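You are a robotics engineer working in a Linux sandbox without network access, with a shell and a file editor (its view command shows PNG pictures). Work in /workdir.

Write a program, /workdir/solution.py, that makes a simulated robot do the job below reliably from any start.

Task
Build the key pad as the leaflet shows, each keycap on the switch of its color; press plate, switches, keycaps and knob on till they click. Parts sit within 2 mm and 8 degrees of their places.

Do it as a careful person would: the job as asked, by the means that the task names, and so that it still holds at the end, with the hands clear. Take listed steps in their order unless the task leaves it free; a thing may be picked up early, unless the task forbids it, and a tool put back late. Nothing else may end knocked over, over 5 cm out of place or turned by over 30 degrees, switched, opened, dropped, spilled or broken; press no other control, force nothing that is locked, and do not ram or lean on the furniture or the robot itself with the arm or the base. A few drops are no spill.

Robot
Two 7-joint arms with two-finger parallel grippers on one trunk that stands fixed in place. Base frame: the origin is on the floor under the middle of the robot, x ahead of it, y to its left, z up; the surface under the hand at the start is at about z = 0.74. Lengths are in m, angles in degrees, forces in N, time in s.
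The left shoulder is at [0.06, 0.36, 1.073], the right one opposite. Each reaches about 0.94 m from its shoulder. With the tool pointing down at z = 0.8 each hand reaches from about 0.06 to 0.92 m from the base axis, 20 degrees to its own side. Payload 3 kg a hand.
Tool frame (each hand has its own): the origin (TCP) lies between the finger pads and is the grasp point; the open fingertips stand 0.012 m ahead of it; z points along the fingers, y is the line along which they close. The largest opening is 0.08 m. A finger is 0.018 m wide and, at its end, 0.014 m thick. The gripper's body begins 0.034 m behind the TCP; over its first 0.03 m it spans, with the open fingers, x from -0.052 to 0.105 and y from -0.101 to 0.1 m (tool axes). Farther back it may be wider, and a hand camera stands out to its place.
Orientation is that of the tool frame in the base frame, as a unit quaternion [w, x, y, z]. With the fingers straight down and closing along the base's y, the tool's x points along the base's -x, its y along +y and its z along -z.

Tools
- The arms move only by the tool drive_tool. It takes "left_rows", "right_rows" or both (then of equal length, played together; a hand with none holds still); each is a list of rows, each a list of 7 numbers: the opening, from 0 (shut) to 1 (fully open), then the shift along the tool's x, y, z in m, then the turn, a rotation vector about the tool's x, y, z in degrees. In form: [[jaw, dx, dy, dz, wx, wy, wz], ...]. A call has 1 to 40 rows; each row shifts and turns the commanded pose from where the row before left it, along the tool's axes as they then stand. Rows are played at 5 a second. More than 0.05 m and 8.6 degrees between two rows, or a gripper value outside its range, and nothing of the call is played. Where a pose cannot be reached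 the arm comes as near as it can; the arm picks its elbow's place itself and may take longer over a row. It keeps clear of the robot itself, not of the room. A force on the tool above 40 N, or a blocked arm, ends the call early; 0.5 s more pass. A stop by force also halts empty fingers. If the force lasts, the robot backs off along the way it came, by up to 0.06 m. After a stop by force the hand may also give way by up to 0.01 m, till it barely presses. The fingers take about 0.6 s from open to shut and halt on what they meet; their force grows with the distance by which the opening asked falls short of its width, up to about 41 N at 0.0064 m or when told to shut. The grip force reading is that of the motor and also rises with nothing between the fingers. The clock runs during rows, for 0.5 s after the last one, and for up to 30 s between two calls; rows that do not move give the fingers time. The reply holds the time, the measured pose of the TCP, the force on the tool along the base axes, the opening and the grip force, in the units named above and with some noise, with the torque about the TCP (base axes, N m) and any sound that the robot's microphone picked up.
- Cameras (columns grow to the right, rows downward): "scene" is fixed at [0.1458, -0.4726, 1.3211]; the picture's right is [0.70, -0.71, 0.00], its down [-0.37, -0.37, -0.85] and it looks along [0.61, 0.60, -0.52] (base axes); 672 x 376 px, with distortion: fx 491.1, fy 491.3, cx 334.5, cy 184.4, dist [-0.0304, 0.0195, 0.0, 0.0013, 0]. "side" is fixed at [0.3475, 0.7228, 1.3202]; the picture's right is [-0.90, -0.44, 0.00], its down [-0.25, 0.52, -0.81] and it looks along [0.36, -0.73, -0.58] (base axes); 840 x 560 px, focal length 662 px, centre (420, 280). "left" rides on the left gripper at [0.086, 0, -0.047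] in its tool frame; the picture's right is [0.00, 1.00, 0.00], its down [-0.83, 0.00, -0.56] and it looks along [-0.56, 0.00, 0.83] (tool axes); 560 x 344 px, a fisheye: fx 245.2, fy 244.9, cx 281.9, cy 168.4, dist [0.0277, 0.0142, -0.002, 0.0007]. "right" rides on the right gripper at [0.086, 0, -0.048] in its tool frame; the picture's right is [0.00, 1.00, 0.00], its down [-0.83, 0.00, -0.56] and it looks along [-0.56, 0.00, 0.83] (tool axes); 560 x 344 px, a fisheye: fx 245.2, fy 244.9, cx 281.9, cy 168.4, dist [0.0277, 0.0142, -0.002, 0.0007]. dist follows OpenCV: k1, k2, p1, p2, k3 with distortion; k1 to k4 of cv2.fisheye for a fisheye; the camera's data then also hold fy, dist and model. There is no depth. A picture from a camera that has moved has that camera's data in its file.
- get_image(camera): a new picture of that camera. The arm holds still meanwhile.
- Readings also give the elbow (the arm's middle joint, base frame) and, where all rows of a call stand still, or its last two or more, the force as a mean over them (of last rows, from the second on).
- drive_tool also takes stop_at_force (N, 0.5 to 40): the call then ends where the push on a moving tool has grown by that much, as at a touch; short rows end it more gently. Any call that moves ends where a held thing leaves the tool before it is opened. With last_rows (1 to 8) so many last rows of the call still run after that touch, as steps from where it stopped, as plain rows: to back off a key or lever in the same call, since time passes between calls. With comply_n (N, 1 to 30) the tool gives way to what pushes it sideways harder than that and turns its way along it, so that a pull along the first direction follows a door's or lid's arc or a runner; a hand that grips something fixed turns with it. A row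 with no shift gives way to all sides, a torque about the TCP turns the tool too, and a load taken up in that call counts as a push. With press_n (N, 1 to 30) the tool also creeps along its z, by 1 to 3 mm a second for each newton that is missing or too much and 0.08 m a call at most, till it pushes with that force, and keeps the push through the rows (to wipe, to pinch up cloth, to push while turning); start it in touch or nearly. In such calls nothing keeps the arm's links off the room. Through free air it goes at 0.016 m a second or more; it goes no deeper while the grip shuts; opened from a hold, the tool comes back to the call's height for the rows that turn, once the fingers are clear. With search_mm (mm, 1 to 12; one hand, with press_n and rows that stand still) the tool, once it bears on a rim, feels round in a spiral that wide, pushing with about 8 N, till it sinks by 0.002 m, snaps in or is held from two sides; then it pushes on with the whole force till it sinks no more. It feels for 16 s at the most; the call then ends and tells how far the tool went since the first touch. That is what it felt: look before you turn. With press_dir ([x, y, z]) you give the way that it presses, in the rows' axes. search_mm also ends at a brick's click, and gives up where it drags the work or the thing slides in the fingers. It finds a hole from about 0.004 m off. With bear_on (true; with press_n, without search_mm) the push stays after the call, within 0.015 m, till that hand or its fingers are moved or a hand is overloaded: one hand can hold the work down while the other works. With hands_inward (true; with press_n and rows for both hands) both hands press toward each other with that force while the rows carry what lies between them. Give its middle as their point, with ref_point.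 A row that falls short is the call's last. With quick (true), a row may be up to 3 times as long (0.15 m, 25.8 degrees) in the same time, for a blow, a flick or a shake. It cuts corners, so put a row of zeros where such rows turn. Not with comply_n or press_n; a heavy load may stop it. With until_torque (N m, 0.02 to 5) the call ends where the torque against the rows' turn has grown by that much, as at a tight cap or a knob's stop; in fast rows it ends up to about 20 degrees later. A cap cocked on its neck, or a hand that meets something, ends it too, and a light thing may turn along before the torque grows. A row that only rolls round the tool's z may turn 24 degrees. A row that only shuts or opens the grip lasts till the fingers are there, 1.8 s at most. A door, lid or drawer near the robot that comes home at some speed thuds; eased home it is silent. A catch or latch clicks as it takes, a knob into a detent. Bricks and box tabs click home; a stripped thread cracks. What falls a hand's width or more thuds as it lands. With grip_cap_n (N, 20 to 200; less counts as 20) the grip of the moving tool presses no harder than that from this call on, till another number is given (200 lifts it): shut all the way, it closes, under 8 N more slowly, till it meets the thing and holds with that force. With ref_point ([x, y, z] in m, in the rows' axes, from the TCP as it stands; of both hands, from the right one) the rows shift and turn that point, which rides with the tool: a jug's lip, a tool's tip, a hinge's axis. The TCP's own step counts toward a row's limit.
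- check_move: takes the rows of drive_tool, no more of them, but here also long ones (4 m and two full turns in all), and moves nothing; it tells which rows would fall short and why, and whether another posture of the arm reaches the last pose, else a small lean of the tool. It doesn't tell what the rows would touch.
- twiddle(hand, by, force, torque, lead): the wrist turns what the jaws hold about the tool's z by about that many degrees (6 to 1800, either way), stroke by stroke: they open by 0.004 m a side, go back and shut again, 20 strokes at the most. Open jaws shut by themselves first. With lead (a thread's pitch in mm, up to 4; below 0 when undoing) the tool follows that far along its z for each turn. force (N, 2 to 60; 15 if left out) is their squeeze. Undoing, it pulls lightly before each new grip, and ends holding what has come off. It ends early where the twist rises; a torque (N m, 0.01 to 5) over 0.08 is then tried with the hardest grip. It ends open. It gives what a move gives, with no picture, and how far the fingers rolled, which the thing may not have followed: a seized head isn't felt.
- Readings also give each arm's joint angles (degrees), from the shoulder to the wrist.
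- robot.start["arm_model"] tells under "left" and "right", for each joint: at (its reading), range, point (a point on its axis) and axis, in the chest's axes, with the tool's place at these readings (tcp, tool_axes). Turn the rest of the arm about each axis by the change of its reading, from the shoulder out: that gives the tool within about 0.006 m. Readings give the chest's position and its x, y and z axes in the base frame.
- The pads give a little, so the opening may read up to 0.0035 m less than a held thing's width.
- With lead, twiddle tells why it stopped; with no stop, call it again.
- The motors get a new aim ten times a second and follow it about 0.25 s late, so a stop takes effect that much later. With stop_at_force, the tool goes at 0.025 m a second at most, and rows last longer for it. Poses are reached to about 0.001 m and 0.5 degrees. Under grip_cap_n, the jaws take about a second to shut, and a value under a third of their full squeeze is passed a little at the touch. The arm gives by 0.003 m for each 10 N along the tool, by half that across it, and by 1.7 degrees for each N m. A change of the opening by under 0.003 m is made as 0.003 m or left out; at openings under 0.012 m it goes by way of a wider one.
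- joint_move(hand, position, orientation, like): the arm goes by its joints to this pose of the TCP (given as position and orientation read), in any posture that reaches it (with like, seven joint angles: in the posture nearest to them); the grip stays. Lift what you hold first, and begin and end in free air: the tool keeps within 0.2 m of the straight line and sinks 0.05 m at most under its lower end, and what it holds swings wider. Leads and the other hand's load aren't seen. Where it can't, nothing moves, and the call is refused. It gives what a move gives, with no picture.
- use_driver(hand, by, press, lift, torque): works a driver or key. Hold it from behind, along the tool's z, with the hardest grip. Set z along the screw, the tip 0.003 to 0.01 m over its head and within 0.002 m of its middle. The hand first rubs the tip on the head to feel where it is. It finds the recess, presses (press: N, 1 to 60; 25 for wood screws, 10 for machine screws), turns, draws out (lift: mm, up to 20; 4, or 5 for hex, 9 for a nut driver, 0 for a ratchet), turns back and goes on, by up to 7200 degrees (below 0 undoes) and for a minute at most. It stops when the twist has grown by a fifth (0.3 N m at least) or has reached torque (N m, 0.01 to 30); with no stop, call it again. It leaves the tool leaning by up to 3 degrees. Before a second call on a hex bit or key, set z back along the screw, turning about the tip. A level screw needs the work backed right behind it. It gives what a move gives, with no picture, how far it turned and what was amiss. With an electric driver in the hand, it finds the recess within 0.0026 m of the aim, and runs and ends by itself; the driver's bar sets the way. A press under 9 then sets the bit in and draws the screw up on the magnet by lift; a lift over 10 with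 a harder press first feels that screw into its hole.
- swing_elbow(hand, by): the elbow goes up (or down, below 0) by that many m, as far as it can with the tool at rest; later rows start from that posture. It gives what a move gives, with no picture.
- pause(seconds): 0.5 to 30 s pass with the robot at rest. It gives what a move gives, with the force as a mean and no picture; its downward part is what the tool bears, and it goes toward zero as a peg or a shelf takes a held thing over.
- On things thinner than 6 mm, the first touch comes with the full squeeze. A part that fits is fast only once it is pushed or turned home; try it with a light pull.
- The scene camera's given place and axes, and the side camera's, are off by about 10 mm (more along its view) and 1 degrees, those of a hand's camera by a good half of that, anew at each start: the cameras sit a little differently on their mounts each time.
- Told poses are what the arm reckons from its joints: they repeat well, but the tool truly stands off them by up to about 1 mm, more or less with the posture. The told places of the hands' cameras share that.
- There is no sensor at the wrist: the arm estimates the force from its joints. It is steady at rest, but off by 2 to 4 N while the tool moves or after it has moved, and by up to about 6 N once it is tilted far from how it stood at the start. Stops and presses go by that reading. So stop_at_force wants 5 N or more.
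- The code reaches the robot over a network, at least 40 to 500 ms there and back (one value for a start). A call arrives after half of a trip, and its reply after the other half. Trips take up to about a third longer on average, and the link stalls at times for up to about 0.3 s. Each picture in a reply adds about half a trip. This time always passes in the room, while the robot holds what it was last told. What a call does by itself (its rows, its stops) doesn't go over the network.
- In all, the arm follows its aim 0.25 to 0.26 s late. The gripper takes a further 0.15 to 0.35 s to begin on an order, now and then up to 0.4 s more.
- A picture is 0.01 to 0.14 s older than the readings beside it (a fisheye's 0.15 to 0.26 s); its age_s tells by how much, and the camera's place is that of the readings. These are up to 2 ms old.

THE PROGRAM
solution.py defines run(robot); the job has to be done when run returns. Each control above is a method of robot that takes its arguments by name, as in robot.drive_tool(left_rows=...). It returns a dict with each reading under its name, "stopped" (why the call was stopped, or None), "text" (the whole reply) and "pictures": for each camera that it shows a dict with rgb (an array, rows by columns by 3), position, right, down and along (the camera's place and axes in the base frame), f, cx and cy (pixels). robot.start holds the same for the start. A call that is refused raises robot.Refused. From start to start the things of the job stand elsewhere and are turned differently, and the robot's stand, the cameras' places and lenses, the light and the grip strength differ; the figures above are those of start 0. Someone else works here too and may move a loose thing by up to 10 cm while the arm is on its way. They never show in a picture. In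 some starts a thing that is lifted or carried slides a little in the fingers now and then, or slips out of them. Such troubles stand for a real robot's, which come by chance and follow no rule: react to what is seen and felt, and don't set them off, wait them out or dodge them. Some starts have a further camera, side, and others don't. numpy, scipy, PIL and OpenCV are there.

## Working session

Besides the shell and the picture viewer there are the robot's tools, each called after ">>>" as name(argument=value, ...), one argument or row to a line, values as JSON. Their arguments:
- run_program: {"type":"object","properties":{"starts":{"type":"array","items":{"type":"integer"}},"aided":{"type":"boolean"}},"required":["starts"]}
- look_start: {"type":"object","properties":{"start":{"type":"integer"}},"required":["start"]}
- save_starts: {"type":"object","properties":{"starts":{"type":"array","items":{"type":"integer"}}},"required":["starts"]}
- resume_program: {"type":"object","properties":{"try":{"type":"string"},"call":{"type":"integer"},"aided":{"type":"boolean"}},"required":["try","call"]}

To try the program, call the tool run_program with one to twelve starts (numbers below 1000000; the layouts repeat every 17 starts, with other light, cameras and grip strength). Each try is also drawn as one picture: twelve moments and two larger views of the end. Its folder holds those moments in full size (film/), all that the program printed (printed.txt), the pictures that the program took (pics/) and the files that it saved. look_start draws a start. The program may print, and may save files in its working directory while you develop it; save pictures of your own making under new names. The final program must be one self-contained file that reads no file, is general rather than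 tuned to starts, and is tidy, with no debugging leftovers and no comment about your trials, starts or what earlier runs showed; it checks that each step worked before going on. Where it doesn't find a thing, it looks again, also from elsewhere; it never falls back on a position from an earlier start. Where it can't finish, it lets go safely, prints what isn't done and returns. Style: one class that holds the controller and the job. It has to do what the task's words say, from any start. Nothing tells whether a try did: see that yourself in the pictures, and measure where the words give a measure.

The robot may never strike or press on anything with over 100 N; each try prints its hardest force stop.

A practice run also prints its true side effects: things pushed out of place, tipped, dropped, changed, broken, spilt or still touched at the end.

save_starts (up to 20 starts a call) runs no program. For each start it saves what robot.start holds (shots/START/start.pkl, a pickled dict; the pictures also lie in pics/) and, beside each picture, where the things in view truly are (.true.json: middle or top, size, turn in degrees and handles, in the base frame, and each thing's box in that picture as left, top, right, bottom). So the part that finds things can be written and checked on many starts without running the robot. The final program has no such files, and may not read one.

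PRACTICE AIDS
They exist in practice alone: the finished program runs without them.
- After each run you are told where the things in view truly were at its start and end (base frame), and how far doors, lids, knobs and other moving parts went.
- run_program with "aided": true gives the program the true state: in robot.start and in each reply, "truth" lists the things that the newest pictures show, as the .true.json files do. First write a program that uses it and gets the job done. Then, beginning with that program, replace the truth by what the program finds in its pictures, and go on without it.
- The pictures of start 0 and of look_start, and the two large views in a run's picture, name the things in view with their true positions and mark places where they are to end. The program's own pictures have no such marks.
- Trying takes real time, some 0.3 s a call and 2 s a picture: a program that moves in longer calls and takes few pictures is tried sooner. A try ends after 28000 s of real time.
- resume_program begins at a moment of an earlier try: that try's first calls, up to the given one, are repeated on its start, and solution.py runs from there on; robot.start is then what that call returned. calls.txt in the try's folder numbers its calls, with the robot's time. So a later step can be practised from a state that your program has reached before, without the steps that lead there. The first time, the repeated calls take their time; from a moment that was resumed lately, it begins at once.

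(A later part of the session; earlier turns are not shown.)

```bash
cd /workdir; ls; wc -l src/*.py; cat mk.sh
```

```text
__pycache__
dev
mk.sh
pics
runs
shots
solution.py
src
start0
v
   479 src/a_geom.py
    91 src/b_search.py
   171 src/c_parts.py
   154 src/d_space.py
   149 src/e_move.py
   233 src/f_look.py
   578 src/g_grasp.py
   105 src/h_job.py
     6 src/z_run.py
  1966 total
#!/bin/bash
# mk.sh [dev files]: builds solution.py from src (+ dev files)
cd /workdir; if [ $# -gt 0 ]; then cat src/[a-y]_*.py dev/logged.py "$@" > solution.py; else cat src/[a-z]_*.py > solution.py; fi; python3 -m py_compile solution.py && wc -l solution.py
grep -oE "^(def|class) \w+" solution.py | sort | uniq -d | sed 's/^/DUPLICATE: /'
```

```bash
cd /workdir; cat src/h_job.py; cat src/z_run.py
```

```text
    # ------------------------------------------------------------------------ the job

    def prepare(self):
        """The builder gets to know its camera, the large parts with their tray, and the table's height."""
        views, name = self.calibrate("plate"), self.arm.name + " tray"
        trays = [body("tray", self.things[name].p, self.things[name].R @ rot("z", swing)) for swing in (0, 90)]
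        for tray in trays:
            fit([tray], views, (15, 15, 3, 0.3, 0.3, 4), self.others(name), (24, 16, 12, 8, 5, 3, 2))
        self.things[name] = max(trays, key=lambda tray: tray.score)
        self.things[name].load = [body("ribs", 0 * UP)]
        self.locate("base", heading(self.things["base"].p - self.arm.shoulder))
        self.arm.level = self.things["table"].p[2] = self.things["base"].p[2]

    def orient(self):
        """The base is the same both ways round: the way that suits the arm better is taken."""
        base, costs = self.things["base"], []
        for _ in range(2):
            base.R = base.R @ rot("z", 180)
            grips = [self.plan_grip(name, self.arms) for name in ("board", "plate")]
            costs.append((sum(grip.cost if grip else 100 for grip in grips) + 60 * (not self.can_work_on(base)), base.R))
        base.R = min(costs, key=lambda cost: cost[0])[1]

    def redo_board(self):
        """If the plate won't go on, the board may have jammed or been pushed out of its seat: it is put on anew."""
        if not any(self.attempt(self.check_board) for _ in range(8)):
            self.spent["plate"] = PATIENCE
            return
        base = self.things["base"]
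        self.things["board"], base.load = with_load(base)[1], []
        self.todo.insert(0, "board")
        self.doubted = True

    def advance(self, name):
        """Makes the next step toward fitting a part: finding, taking, moving or righting it, putting it in."""
        held = self.arm.held
        if held and held.name == name and held.chances:
            self.insert()
        elif held:
            self.set_down()
            if held.name == "plate" and held.refused:
                self.redo_board()
        elif self.pad == "base" and not self.can_work_on(self.things["base"], STRETCH + 0.006):
            self.move_base()
        elif name in self.things:
            self.take(name)
        else:
            self.hunt(name)

    def review(self, part):
        """Presses a fitted part once more."""
        self.use(self.builder)
        self.locate(self.pad, heading(self.things[self.pad].p - self.arm.shoulder))
        self.press(part)

    def recover(self):
        """Draws the hand up if it is near something."""
        if not self.is_free(self.tool(), self.obstacles(), passing=True):
            self.shift(25 * MM * UP, step=6 * MM)

    def attempt(self, step, *details):
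        """Makes a step; tells whether it went well."""
        try:
            step(*details)
            return True
        except (RuntimeError, self.robot.Refused) as trouble:
            print(f"Trouble: {trouble}.")
            if step != self.recover:
                self.attempt(self.recover)
            return False

    def build(self):
        """Follows the leaflet's steps for as long as they succeed."""
        self.attempt(self.survey)
        for step in (self.prepare, self.read_leaflet):
            if not any(self.attempt(step) for _ in range(3)):
                return
        self.orient()
        # Of the second row's keycaps the middle one comes last: that leaves room for the fingers at the outer ones.
        self.todo = (["board", "plate"] + [f"{colour} switch" for colour in self.colours]
                     + [f"{self.colours[key]} keycap" for key in (0, 1, 2, 3, 5, 4)] + ["knob"])
        while self.todo and self.spent[self.todo[0]] < PATIENCE:
            self.spent[self.todo[0]] += 1
            self.attempt(self.advance, self.todo[0])
        if not self.todo:
            self.todo = self.verify()

    def verify(self):
        """Frees the board if it has jammed and presses home what has come loose; gives what is still amiss."""
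        tops = [part for part in self.things[self.pad].load if part.kind in ("keycap", "knob")]
        for parts in (tops, tops, []):
            amiss = ["freeing the board"] * (not any(self.attempt(self.check_board) for _ in range(8)))
            if self.spare_clicks() >= 0:
                return amiss
            for part in parts:
                if self.spare_clicks() < 0:
                    self.attempt(self.review, part)
        return amiss + ["pressing home a part that has come loose"]

    def leave(self):
        """Sets down what is still held, clears the hand away and says how the job stands."""
        if self.arm.held:
            self.attempt(self.set_down)
        self.attempt(self.park)
        print(f"Not done: {', '.join(self.todo)}." if self.todo else "The key pad is built.")


def run(robot):
    builder = KeyPadBuilder(robot)
    builder.build()
    builder.leave()
```

```bash
cd /workdir; cat src/a_geom.py
```

```text
"""Builds the key pad: circuit board, plate, six switches, six keycaps and the knob.

Lengths are in metres; angles are in degrees unless they are parts of a rotation vector.
A body's frame has z up and its origin in the middle of its underside; for the board and
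the plate it lies in the top face, with x toward the knob.
"""
from collections import Counter
from copy import copy
from itertools import product
from types import SimpleNamespace as Record

import cv2
import numpy as np
from scipy.signal import fftconvolve
from scipy.spatial.transform import Rotation

MM = 1e-3
UP = np.array([0.0, 0.0, 1.0])
TOOL_DOWN = np.diag([-1.0, 1.0, -1.0])

# The kit.
KEYS = np.array([[x, y, 0] for y in (15, -15) for x in (-39, -13, 13)]) * MM
SHAFT = np.array([46, 0, 0]) * MM
POSTS = np.array([[x, y, 0] for x in (-59, 59) for y in (-22, 22)]) * MM
# Stacked tapers: (width at the foot, width at the top, z of the foot, z of the top), in mm.
TAPERS = {"switch": [(15.6, 15.6, 5.0, 6.0), (14.8, 12.4, 6.0, 11.0)],
          "keycap": [(18.0, 18.0, 0.0, 5.0), (18.0, 14.5, 5.0, 9.9)]}
# The switch's black housing and its white stem, likewise.
HOUSING, STEM = (12.6, 13.8, 0.0, 5.0), (4.4, 4.4, 11.0, 15.0)
HEART = {"switch": 8 * MM, "keycap": 5 * MM, "knob": 8.2 * MM}
# The colours: lowest hue, highest hue, least saturation.
HUES = {"red": (-25, 11, 0.22), "orange": (11, 35, 0.31), "yellow": (35, 75, 0.31), "green": (85, 165, 0.28),
        "blue": (200, 248, 0.18), "purple": (248, 330, 0.14)}
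# In mm: the base's length, width, height and fillet; the width and height of the brass on its posts,
# bare and with the board on; the knob's top radius, height and side radius; a tray's size.
BASE_SHAPE = (146.0, 73.9, 14.5, 5.7)
FLANGE, COLLAR = (11.3, 17.8), (8.0, 20.0)
KNOB_SHAPE = (10.3, 16.0, 10.4)
TRAY_SHAPE = (209.2, 179.2, 9.2)
TABLE = 0.74
LEAFLET_LEAN = np.radians(30)

# Where to look for things: the middle of the table, the span round it and the step.
ROOM = (np.array([0.68, 0, TABLE]), (0.36, 0.6), 3 * MM)
LEVELS = {"leaflet": 0, "base": 0, "board": 15 * MM, "plate": 19 * MM}

# For each kind of part, in mm: its width between the fingers; the z of its widest place; how far
# beyond that the fingertips may go when it is to be fitted; the z of its seat over the base's
# underside; how high over the seat it is clear of it; and how high over it it has found its way in.
FITS = {kind: Record(width=width * MM, waist=waist * MM, depths=np.array(depths) * MM, seat=seat * MM,
                     clear=clear * MM, caught=caught * MM)
        for kind, width, waist, depths, seat, clear, caught in (
            ("board", 58, -1, (3.6, 2.6, 1.6, -0.7), 20, 15, 1.7),
            ("plate", 58, -1.5, (4.5, 3.5, 2.5, -0.5), 25, 11, 3.2),
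            ("switch", 15.6, 5.5, (-1.3,), 20, 7.5, 2.4),
            ("keycap", 18, 3.5, (1.4,), 31.6, 7, 2.6),
            ("knob", 20.8, 8, (2.0, 0.0, -3.0), 29, 14.5, 10.2))}

# The robot: fingertips beyond the TCP, widest opening, longest span from shoulder to wrist.
TIP = 12.3 * MM
OPENING = 0.08
PINCH = 16 * MM
SQUEEZE = 4.5 * MM
STRETCH = 0.702
LEANS = (-28, 46)
ROLL = 15
PARK = np.array([0.56, 0.52, 1.08])
# The most steps that are spent on one part.
PATIENCE = 30


# ---------------------------------------------------------------------------- geometry

def rot(axis, degrees):
    return Rotation.from_euler(axis, degrees, degrees=True).as_matrix()


def turn(vector):
    return Rotation.from_rotvec(vector).as_matrix()


def turn_of(matrix):
    return Rotation.from_matrix(matrix).as_rotvec()


def yaw_of(matrix):
    return heading(matrix[:, 0])


def heading(way):
    return np.degrees(np.arctan2(way[1], way[0]))


def tilt_of(matrix):
    return np.degrees(np.arccos(np.clip(matrix[2, 2], -1, 1)))


def wrap(degrees, period=360):
    return (degrees + period / 2) % period - period / 2


def norm(v):
    return np.linalg.norm(v, axis=-1)


def unit(v):
    return v / (norm(v)[..., None] + 1e-12)


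def body(kind, p, R=np.eye(3), colour=None):
    """A thing with a pose. Its load is what is fixed to it, given in its frame."""
    return Record(kind=kind, p=np.array(p, float), R=np.array(R, float), colour=colour, score=0.0, edges=0, load=[],
                  name=f"{colour} {kind}" if colour else kind)


def placed(thing, frame):
    """A copy of a body that is given in a frame, in the axes that the frame is given in."""
    return body(thing.kind, frame.p + frame.R @ thing.p, frame.R @ thing.R, thing.colour)


def relative(thing, frame):
    """A copy of a body, given in a frame."""
    return body(thing.kind, (thing.p - frame.p) @ frame.R, frame.R.T @ thing.R, thing.colour)


def raised(pose, height):
    return body(pose.kind, pose.p + height * UP, pose.R, pose.colour)


def with_load(thing):
    return [thing] + [placed(part, thing) for part in thing.load]


def slab(x, y, z0, z1, at=(0, 0)):
    return (at[0] - x, at[1] - y, z0), (at[0] + x, at[1] + y, z1)


# The boxes (mm) that a body fills.
BULK = {"table": [slab(1500, 1500, -100, 0)],
        "tray": [slab(104.6, 89.6, 0, 4)] + [slab(2.3, 89.6, 0, 9.2, (s * 102.3, 0)) for s in (-1, 1)]
                + [slab(104.6, 2.3, 0, 9.2, (0, s * 87.3)) for s in (-1, 1)],
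        "ribs": [slab(22.5, 3, 0, 13, at) for at in product((-48, 48), (-50, -29.5, 29.5, 50))],
        "base": [slab(73, 37, 0, 14.5)] + [slab(3, 3, 14.5, 29, post / MM) for post in POSTS],
        "board": [slab(66, 29, -2, 0), slab(7, 7, 0, 7, SHAFT / MM), slab(3, 3, 7, 21, SHAFT / MM)],
        "plate": [slab(66, 29, -3, 0)],
        "switch": [slab(7.8, 7.8, 0, 11), slab(2.2, 2.2, 11, 15)],
        "keycap": [slab(9, 9, 0, 9.9)],
        "knob": [slab(10.2, 10.2, 0, 16.5)]}


def box(frame, low, high):
    """A box given by two corners (mm) in a frame: its middle, its axes and its half sizes."""
    low, high = np.array(low) * MM, np.array(high) * MM
    return frame.p + frame.R @ ((low + high) / 2), frame.R, np.abs(high - low) / 2


def boxes_of(*things):
    boxes = []
    for thing in things:
        if thing.kind == "leaflet":
            sheet = body("sheet", thing.p, thing.R @ turn([-LEAFLET_LEAN, 0, 0]))
            boxes += [box(sheet, (-215, -4, 0), (215, 10, 300)), box(sheet, (-215, 0, 0), (215, 110, 200))]
        else:
            boxes += [box(thing, *corners) for corners in BULK[thing.kind]]
    return boxes


def stack(boxes):
    return tuple(np.array(column) for column in zip(*boxes))


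def hidden(eye, points, boxes):
    """Which points the boxes hide from the eye; a box that is only grazed hides nothing."""
    if not boxes:
        return np.zeros(len(points), bool)
    middles, R, half = stack(boxes)
    half, R = half[..., None] - 0.5 * MM, R.transpose(0, 2, 1)
    start, way = R @ (eye - middles)[..., None], R @ (points - eye).T + 1e-12
    a, b = (-half - start) / way, (half - start) / way
    enter, leave = np.minimum(a, b).max(1), np.maximum(a, b).min(1)
    return ((enter < leave) & (enter < 1 - MM / norm(points - eye)) & (leave > 0)).any(0)


def blinds(tool, opening):
    """The boxes of the gripper that stand in its camera's view."""
    g = opening / 2 / MM
    return [box(tool, *slab(33, 102, -100, -33))] + [
        box(tool, (-w, s * (g + a), z0), (w, s * (g + b), z1)) for s in (-1, 1)
        for w, a, b, z0, z1 in ((10.5, 0, 15.5, -8.5, 13.5), (12.5, 5.5, 32, -40, -6))]


# ---------------------------------------------------------------------------- cameras

def make_view(picture):
    """A picture with its camera; 'light' is the picture in linear brightness."""
    u, _, vt = np.linalg.svd(np.array([picture["right"], picture["down"], picture["along"]], float).T)
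    rgb = np.asarray(picture["rgb"], np.float32) / 255
    view = Record(told_p=np.array(picture["position"], float), told_R=u @ vt, rgb=rgb,
                  f=np.array([picture["f"], picture.get("fy", picture["f"])]),
                  c=np.array([picture["cx"], picture["cy"]]),
                  k=np.array(picture.get("dist", np.zeros(5)), float),
                  fisheye=picture.get("model") == "fisheye",
                  light=cv2.GaussianBlur(rgb ** 2.2, (0, 0), 0.6), blocks=[], features={})
    set_mount(view, np.zeros(6))
    return view


def set_mount(view, mount):
    """Corrects the camera's told place by a shift and a turn in its own axes."""
    view.p = view.told_p + view.told_R @ mount[:3]
    view.R = view.told_R @ turn(mount[3:])


def project(view, points):
    q = (np.asarray(points) - view.p) @ view.R
    k = view.k
    if view.fisheye:
        r = np.hypot(q[..., 0], q[..., 1]) + 1e-12
        t = np.arctan2(r, q[..., 2])
        s = t * t
        flat = q[..., :2] * (t * (1 + s * (k[0] + s * (k[1] + s * (k[2] + s * k[3])))) / r)[..., None]
    else:
        depth = np.maximum(q[..., 2], 1e-3)
        x, y = np.clip(q[..., 0] / depth, -2, 2), np.clip(q[..., 1] / depth, -2, 2)
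        s = x * x + y * y
        g = np.maximum(1 + s * (k[0] + s * (k[1] + s * k[4])), 0.8)
        flat = np.stack([x * g + 2 * k[2] * x * y + k[3] * (s + 2 * x * x),
                         y * g + k[2] * (s + 2 * y * y) + 2 * k[3] * x * y], -1)
    return flat * view.f + view.c


def in_picture(view, uv, margin=4):
    rows, cols = view.rgb.shape[:2]
    ok = (uv[..., 0] > margin) & (uv[..., 0] < cols - margin) & (uv[..., 1] > margin) & (uv[..., 1] < rows - margin)
    if view.fisheye:
        ok &= norm((uv - view.c) / view.f) < 1.12 - margin / view.f[0]
    return ok


def sample(image, uv):
    """The image's values at an array of pixel positions, rows by columns by 2."""
    return cv2.remap(image, uv.astype(np.float32), None, cv2.INTER_CUBIC, borderMode=cv2.BORDER_REPLICATE)


# ---------------------------------------------------------------------------- fitting edges

def square(middle, width, depth, z, count, share=0.7):
    """Points along the sides of a level rectangle (mm), with their outward normals."""
    points, normals = [], []
    for n, a, b in (((1, 0), width, depth), ((-1, 0), width, depth), ((0, 1), depth, width), ((0, -1), depth, width)):
        along = np.linspace(-share, share, count)[:, None] * b / 2 * np.array([-n[1], n[0], 0])
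        points.append(middle + (along + np.array([n[0] * a / 2, n[1] * a / 2, z])) * MM)
        normals.append(np.tile([n[0], n[1], 0.0], (count, 1)))
    return np.vstack(points), np.vstack(normals)


def ring(middle, radius, z, count):
    a = np.arange(count) * 2 * np.pi / count
    normals = np.c_[np.cos(a), np.sin(a), 0 * a]
    return middle + (radius * normals + z * UP) * MM, normals


def join(pieces):
    return tuple(np.concatenate(column) for column in zip(*pieces))


def level_edges(points, normals, keep=slice(None)):
    """Level edges as (points, tangents, the way out of the body)."""
    return points[keep], np.cross(UP, normals)[keep], normals[keep]


def taper_corners(foot, top, z0, z1):
    signs = np.array([[1, -1], [1, 1], [-1, 1], [-1, -1]]) / 2
    return np.r_[np.c_[signs * foot, [z0] * 4], np.c_[signs * top, [z1] * 4]] * MM


def taper_outline(eye, corners, count=7):
    """The edges of a square taper that lie on its outline as seen from the eye."""
    low, high = corners[:4], corners[4:]
    sides = unit(np.cross(np.roll(low, -1, 0) - low, high - low))
    edges = []
    for i in range(4):
        j = (i + 1) % 4
        edges += [(low[i], low[j], sides[i], -UP), (high[i], high[j], sides[i], UP),
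                  (low[j], high[j], sides[i], sides[j])]
    pieces = [(np.zeros((0, 3)),) * 3]
    for a, b, n1, n2 in edges:
        if (n1 @ (eye - a) > 0) != (n2 @ (eye - a) > 0) and norm(b - a) > 2.5 * MM:
            steps = np.linspace(0.15, 0.85, count) if norm(b - a) > 9 * MM else np.linspace(0.3, 0.7, 3)
            points = a + steps[:, None] * (b - a)
            pieces.append((points, np.tile(unit(b - a), (len(steps), 1)), np.tile(n1 + n2, (len(steps), 1))))
    return join(pieces)


def edges_of(thing, view):
    """The edges of a body that a view shows well, by cue: {cue: (points, tangents, ways out)}."""
    eye = (view.p - thing.p) @ thing.R

    def away(points, normals):
        return ((eye - points) * normals).sum(1) < 0

    if thing.kind == "plate":
        filled = [part.p for part in thing.load if part.kind != "board"]
        holes = [square(middle, size, size, 0, 4, 0.6) for middle, size in zip([*KEYS, SHAFT], [14.3] * 6 + [14.7])
                 if all(norm((middle - p)[:2]) > 5 * MM for p in filled)]
        points, normals = join([square(0 * UP, 132, 58, 0, 20, 0.9)] + [(p, -n) for p, n in holes])
        return {"any": level_edges(points, normals, away(points, normals))}
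    if thing.kind == "board":
        middles = KEYS * [0.996, 0.994, 0] - [0.15 * MM, 0, 0]
        return {"line": level_edges(*join([square(k, 11.93, 11.93, 0.4, 4, 0.6) for k in middles]))}
    if thing.kind == "base":
        length, width, height, fillet = BASE_SHAPE
        brass, level = COLLAR if thing.load else FLANGE
        points, normals = square(0 * UP, length - 2 * fillet, width - 2 * fillet, height - fillet, 24, 0.85)
        beyond = away(points, normals)
        graze = np.cross(np.cross(UP, normals), points - eye)
        points = points + unit(graze) * np.sign((graze * normals).sum(1))[:, None] * fillet * MM
        rings, out = join([ring(post, brass / 2, level, 20) for post in POSTS])
        behind = (unit((rings - eye) * [1, 1, 0]) * out).sum(1) > 0.6
        return {"dark": level_edges(points, normals, beyond),
                "brass": level_edges(rings, out, ~behind)}
    if thing.kind == "tray":
        points, normals = square(0 * UP, *TRAY_SHAPE, 24, 0.88)
        return {"grey": level_edges(points, normals, away(points, normals))}
    if thing.kind == "leaflet":
        points, normals = square(np.array([0, 148.5, 0]) * MM, 420, 297, 0, 40, 0.96)
        sheet = turn([np.pi / 2 - LEAFLET_LEAN, 0, 0]).T
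        return {"grey": tuple(column @ sheet for column in level_edges(points, normals, points[:, 1] < 0.1))}
    if thing.kind == "knob":
        radius, height, side = KNOB_SHAPE
        pieces, reach = [], np.hypot(*eye[:2])
        for z, faces in ((0.5, eye[2] < 0), (height, eye[2] > height * MM)):
            rim = level_edges(*ring(0 * UP, radius, z, 40))
            behind = away(rim[0], rim[2])
            # The near half of a rim shows only where the knob lies on its side.
            keep = behind if faces else ~behind & (tilt_of(thing.R) % 135 > 45)
            pieces.append(tuple(column[keep] for column in rim))
        if reach > 2 * side * MM:
            for sign in (-1, 1):
                a = np.arctan2(eye[1], eye[0]) + sign * np.arccos(side * MM / reach)
                out = np.tile([np.cos(a), np.sin(a), 0], (6, 1))
                pieces.append(((out * side + np.outer(np.linspace(4, 14, 6), UP)) * MM, np.tile(UP, (6, 1)), out))
        return {"any": join(pieces)}
    tapers = [taper_corners(*taper) for taper in TAPERS[thing.kind]]
    hulls = [cv2.convexHull(project(view, corners @ thing.R.T + thing.p).astype(np.float32)) for corners in tapers]
    pieces, frame = [], body("frame", 0 * UP)
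    for corners, other in zip(tapers, hulls[::-1]):
        edges = taper_outline(eye, corners)
        uv = project(view, edges[0] @ thing.R.T + thing.p)
        keep = np.array([cv2.pointPolygonTest(other, (float(u), float(v)), True) < 0.1 for u, v in uv], bool)
        if thing.kind == "switch":
            keep &= ~hidden(eye, edges[0], [box(frame, *slab(3.7, 3.7, 10, 16.5)), box(frame, *slab(7.6, 7.6, -1, 5))])
        pieces.append(tuple(column[keep] for column in edges))
    return {"colour": join(pieces)}


def painted(view, colour):
    """The saturation of those pixels that have the hue of a colour."""
    if colour not in view.features:
        hue, vivid, value = cv2.split(cv2.cvtColor(cv2.GaussianBlur(view.rgb, (0, 0), 0.7), cv2.COLOR_RGB2HSV))
        low, high, _ = HUES[colour]
        view.features[colour] = ((hue - low) % 360 < high - low) * np.maximum(vivid - 0.012 / (value + 1e-3), 0)
    return view.features[colour]


def inner_colour(thing, view):
    """The colour that a switch or keycap has in a view, as a unit vector."""
    z = TAPERS[thing.kind][-1][3]
    points = np.vstack([ring(0 * UP, 5, z, 12)[0], ring(0 * UP, 6, z - 4, 12)[0]])
    uv = project(view, points @ thing.R.T + thing.p)[None]
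    weights = np.maximum(sample(painted(view, thing.colour), uv)[0], 0.01) ** 2
    return unit(weights @ unit(np.maximum(sample(view.light, uv)[0], 1e-5)))


def find_edges(view, uv, normals, cue, reach, colour=None):
    """Searches along each normal for the edge; gives its offset (px) and how clear it is (0 to 1)."""
    steps = np.arange(-reach - 2.5, reach + 2.51, 0.25)
    across = np.c_[-normals[:, 1], normals[:, 0]][:, None]
    line = uv[:, None] + steps[None, :, None] * normals[:, None]
    light = np.maximum(sum(sample(view.light, line + o * across) for o in (-0.9, 0, 0.9)) / 3, 0)
    if cue == "colour" and reach <= 2:
        value = np.einsum("nsc,nc->ns", light, unit(light[:, 2:9].mean(1) - light[:, -9:-2].mean(1)))
    elif cue in ("colour", "brass"):
        light = np.sqrt(light)
        colour = unit(np.sqrt([1.0, 0.45, 0.06] if cue == "brass" else colour))
        outside = unit(light[:, -5:].mean(1) + 0.05)
        apart = colour - outside * (outside @ colour)[:, None]
        value = np.einsum("nsc,nc->ns", light, apart / np.maximum(norm(apart), 0.15)[:, None])
    elif cue == "grey":
        value = light[..., 0] - light[..., 1] * (light[:, -5:, 0].sum(1) / (light[:, -5:, 1].sum(1) + 1e-6))[:, None]
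        if reach > 2:
            value *= light[..., 1].mean(1, keepdims=True) / (light[..., 1] + 0.01)
    else:
        value = light.mean(2)
    if cue == "line":
        strength = value[:, 10:-10] - (value[:, :-20] + value[:, 20:]) / 2
    else:
        strength = (value[:, :-8] - value[:, 8:])[:, 6:-6]
        strength = {"dark": -strength, "any": np.abs(strength)}.get(cue, strength)
    offsets, rows = steps[10:-10], np.arange(len(uv))
    best = np.clip((strength * (1 - 0.4 * (offsets / reach) ** 2)).argmax(1), 1, len(offsets) - 2)
    for _ in range(3):
        best = np.clip(best + (strength[rows, best + 1] > strength[rows, best]).astype(int)
                       - (strength[rows, best - 1] > strength[rows, best]), 1, len(offsets) - 2)
    a, b, c = (strength[rows, best + d] for d in (-1, 0, 1))
    shift = np.clip(0.5 * (a - c) / np.minimum(a - 2 * b + c, -1e-9), -1, 1)
    level = light.mean(2)[rows, best + 10]
    clear = np.clip(b / ({"any": 0.12, "grey": 0.1, "colour": 0.2, "brass": 0.2}.get(cue, 0.3) * level + 0.003) - 0.15, 0, 1)
    return offsets[best] + 0.25 * shift, clear * (b >= np.maximum(a, c))


def observe(thing, view, reach, others=()):
    """Matches the edges of a body and of what lies on it in a view: (points of the body, normals, pixels, weights)."""
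    pieces = [(np.zeros((0, 3)), np.zeros((0, 2)), np.zeros((0, 2)), np.zeros(0))]
    parts, apart = with_load(thing), [other.name for other in others]
    for part in [thing] + [part for part in parts[1:] if (part.kind in TAPERS or thing.kind == "base") and part.name not in apart]:
        blocks = view.blocks + boxes_of(*(other for other in [*parts, *others] if other is not part))
        for cue, (points, tangents, ways) in edges_of(part, view).items():
            world = points @ part.R.T + part.p
            uv = project(view, world)
            keep = in_picture(view, uv) & ~hidden(view.p, world, blocks)
            if not keep.any():
                continue
            world, uv = world[keep], uv[keep]
            tangents = project(view, world + tangents[keep] @ part.R.T * 1e-4) - uv
            normals = unit(np.c_[tangents[:, 1], -tangents[:, 0]])
            normals *= np.sign(((project(view, world + ways[keep] @ part.R.T * 1e-4) - uv) * normals).sum(1))[:, None]
            colour = inner_colour(part, view) if cue == "colour" else None
            offsets, clear = find_edges(view, uv, normals, cue, reach, colour)
            pieces.append(((world - thing.p) @ thing.R, normals, uv + offsets[:, None] * normals, clear))
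    return join(pieces)


def fit(things, views, slack, others=(), reaches=(5, 3, 2, 1.5), mount=None):
    """Moves bodies until their edges lie on those in the views.

    slack says how far the first poses may be off: x, y, z in mm, then degrees about these
    axes. The others may hide edges. A mount that is given is refined along with the poses.
    Each body gets a score: the share of its visible edges that were found where they belong.
    """
    own = np.r_[np.array(slack[:3]) * MM, np.radians(slack[3:])]
    sigma = np.r_[np.tile(own, len(things)), np.r_[[8 * MM] * 3, [0.015] * 3] * (mount is not None)] + 1e-7
    total = np.r_[np.zeros(6 * len(things)), np.zeros(6) if mount is None else mount]
    for reach in reaches:
        matches = [(i, view, observe(thing, view, reach, others)) for i, thing in enumerate(things) for view in views]
        for _ in range(4):
            hessian, slope = np.diag(sigma ** -2), total / sigma ** 2
            found, seen = np.zeros(len(things)), np.zeros(len(things))
            for i, view, (points, normals, pixels, clear) in matches:
                arms = points @ things[i].R.T
                world = arms + things[i].p
                uv, *near = project(view, world + 1e-5 * np.eye(4, 3, -1)[:, None])
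                error = ((uv - pixels) * normals).sum(1)
                pull = ((near - uv) * normals).sum(2).T * 1e5
                rows = np.zeros((len(error), len(total)))
                rows[:, 6 * i:6 * i + 6] = np.c_[pull, np.cross(arms, pull)]
                rows[:, -6:] = -np.c_[pull @ view.told_R, np.cross(world - view.p, pull) @ view.R]
                weight = clear / (1 + (error / (0.3 * reach)) ** 2) / (0.35 * reach) ** 2
                hessian += rows.T @ (rows * weight[:, None])
                slope += rows.T @ (weight * error)
                found[i] += ((np.abs(error) < 0.8) & (clear > 0.2)).sum()
                seen[i] += len(error)
            step = -sigma * np.linalg.solve(hessian * np.outer(sigma, sigma), slope * sigma)
            total += step
            for i, (thing, change) in enumerate(zip(things, step[:-6].reshape(-1, 6))):
                thing.p, thing.R = thing.p + change[:3], turn(change[3:]) @ thing.R
                thing.score, thing.edges = found[i] / max(seen[i], 8), int(found[i])
            if mount is not None:
                mount[:] = total[-6:]
                for view in views:
                    set_mount(view, mount)


def fit_along(thing, way, offsets, *how):
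    """The best fit of a body from first poses that lie at some offsets (mm) along a way."""
    tries = [Record(**{**vars(thing), "p": thing.p + offset * MM * way}) for offset in offsets]
    for part in tries:
        fit([part], *how)
    return max(tries, key=lambda part: part.score)
```

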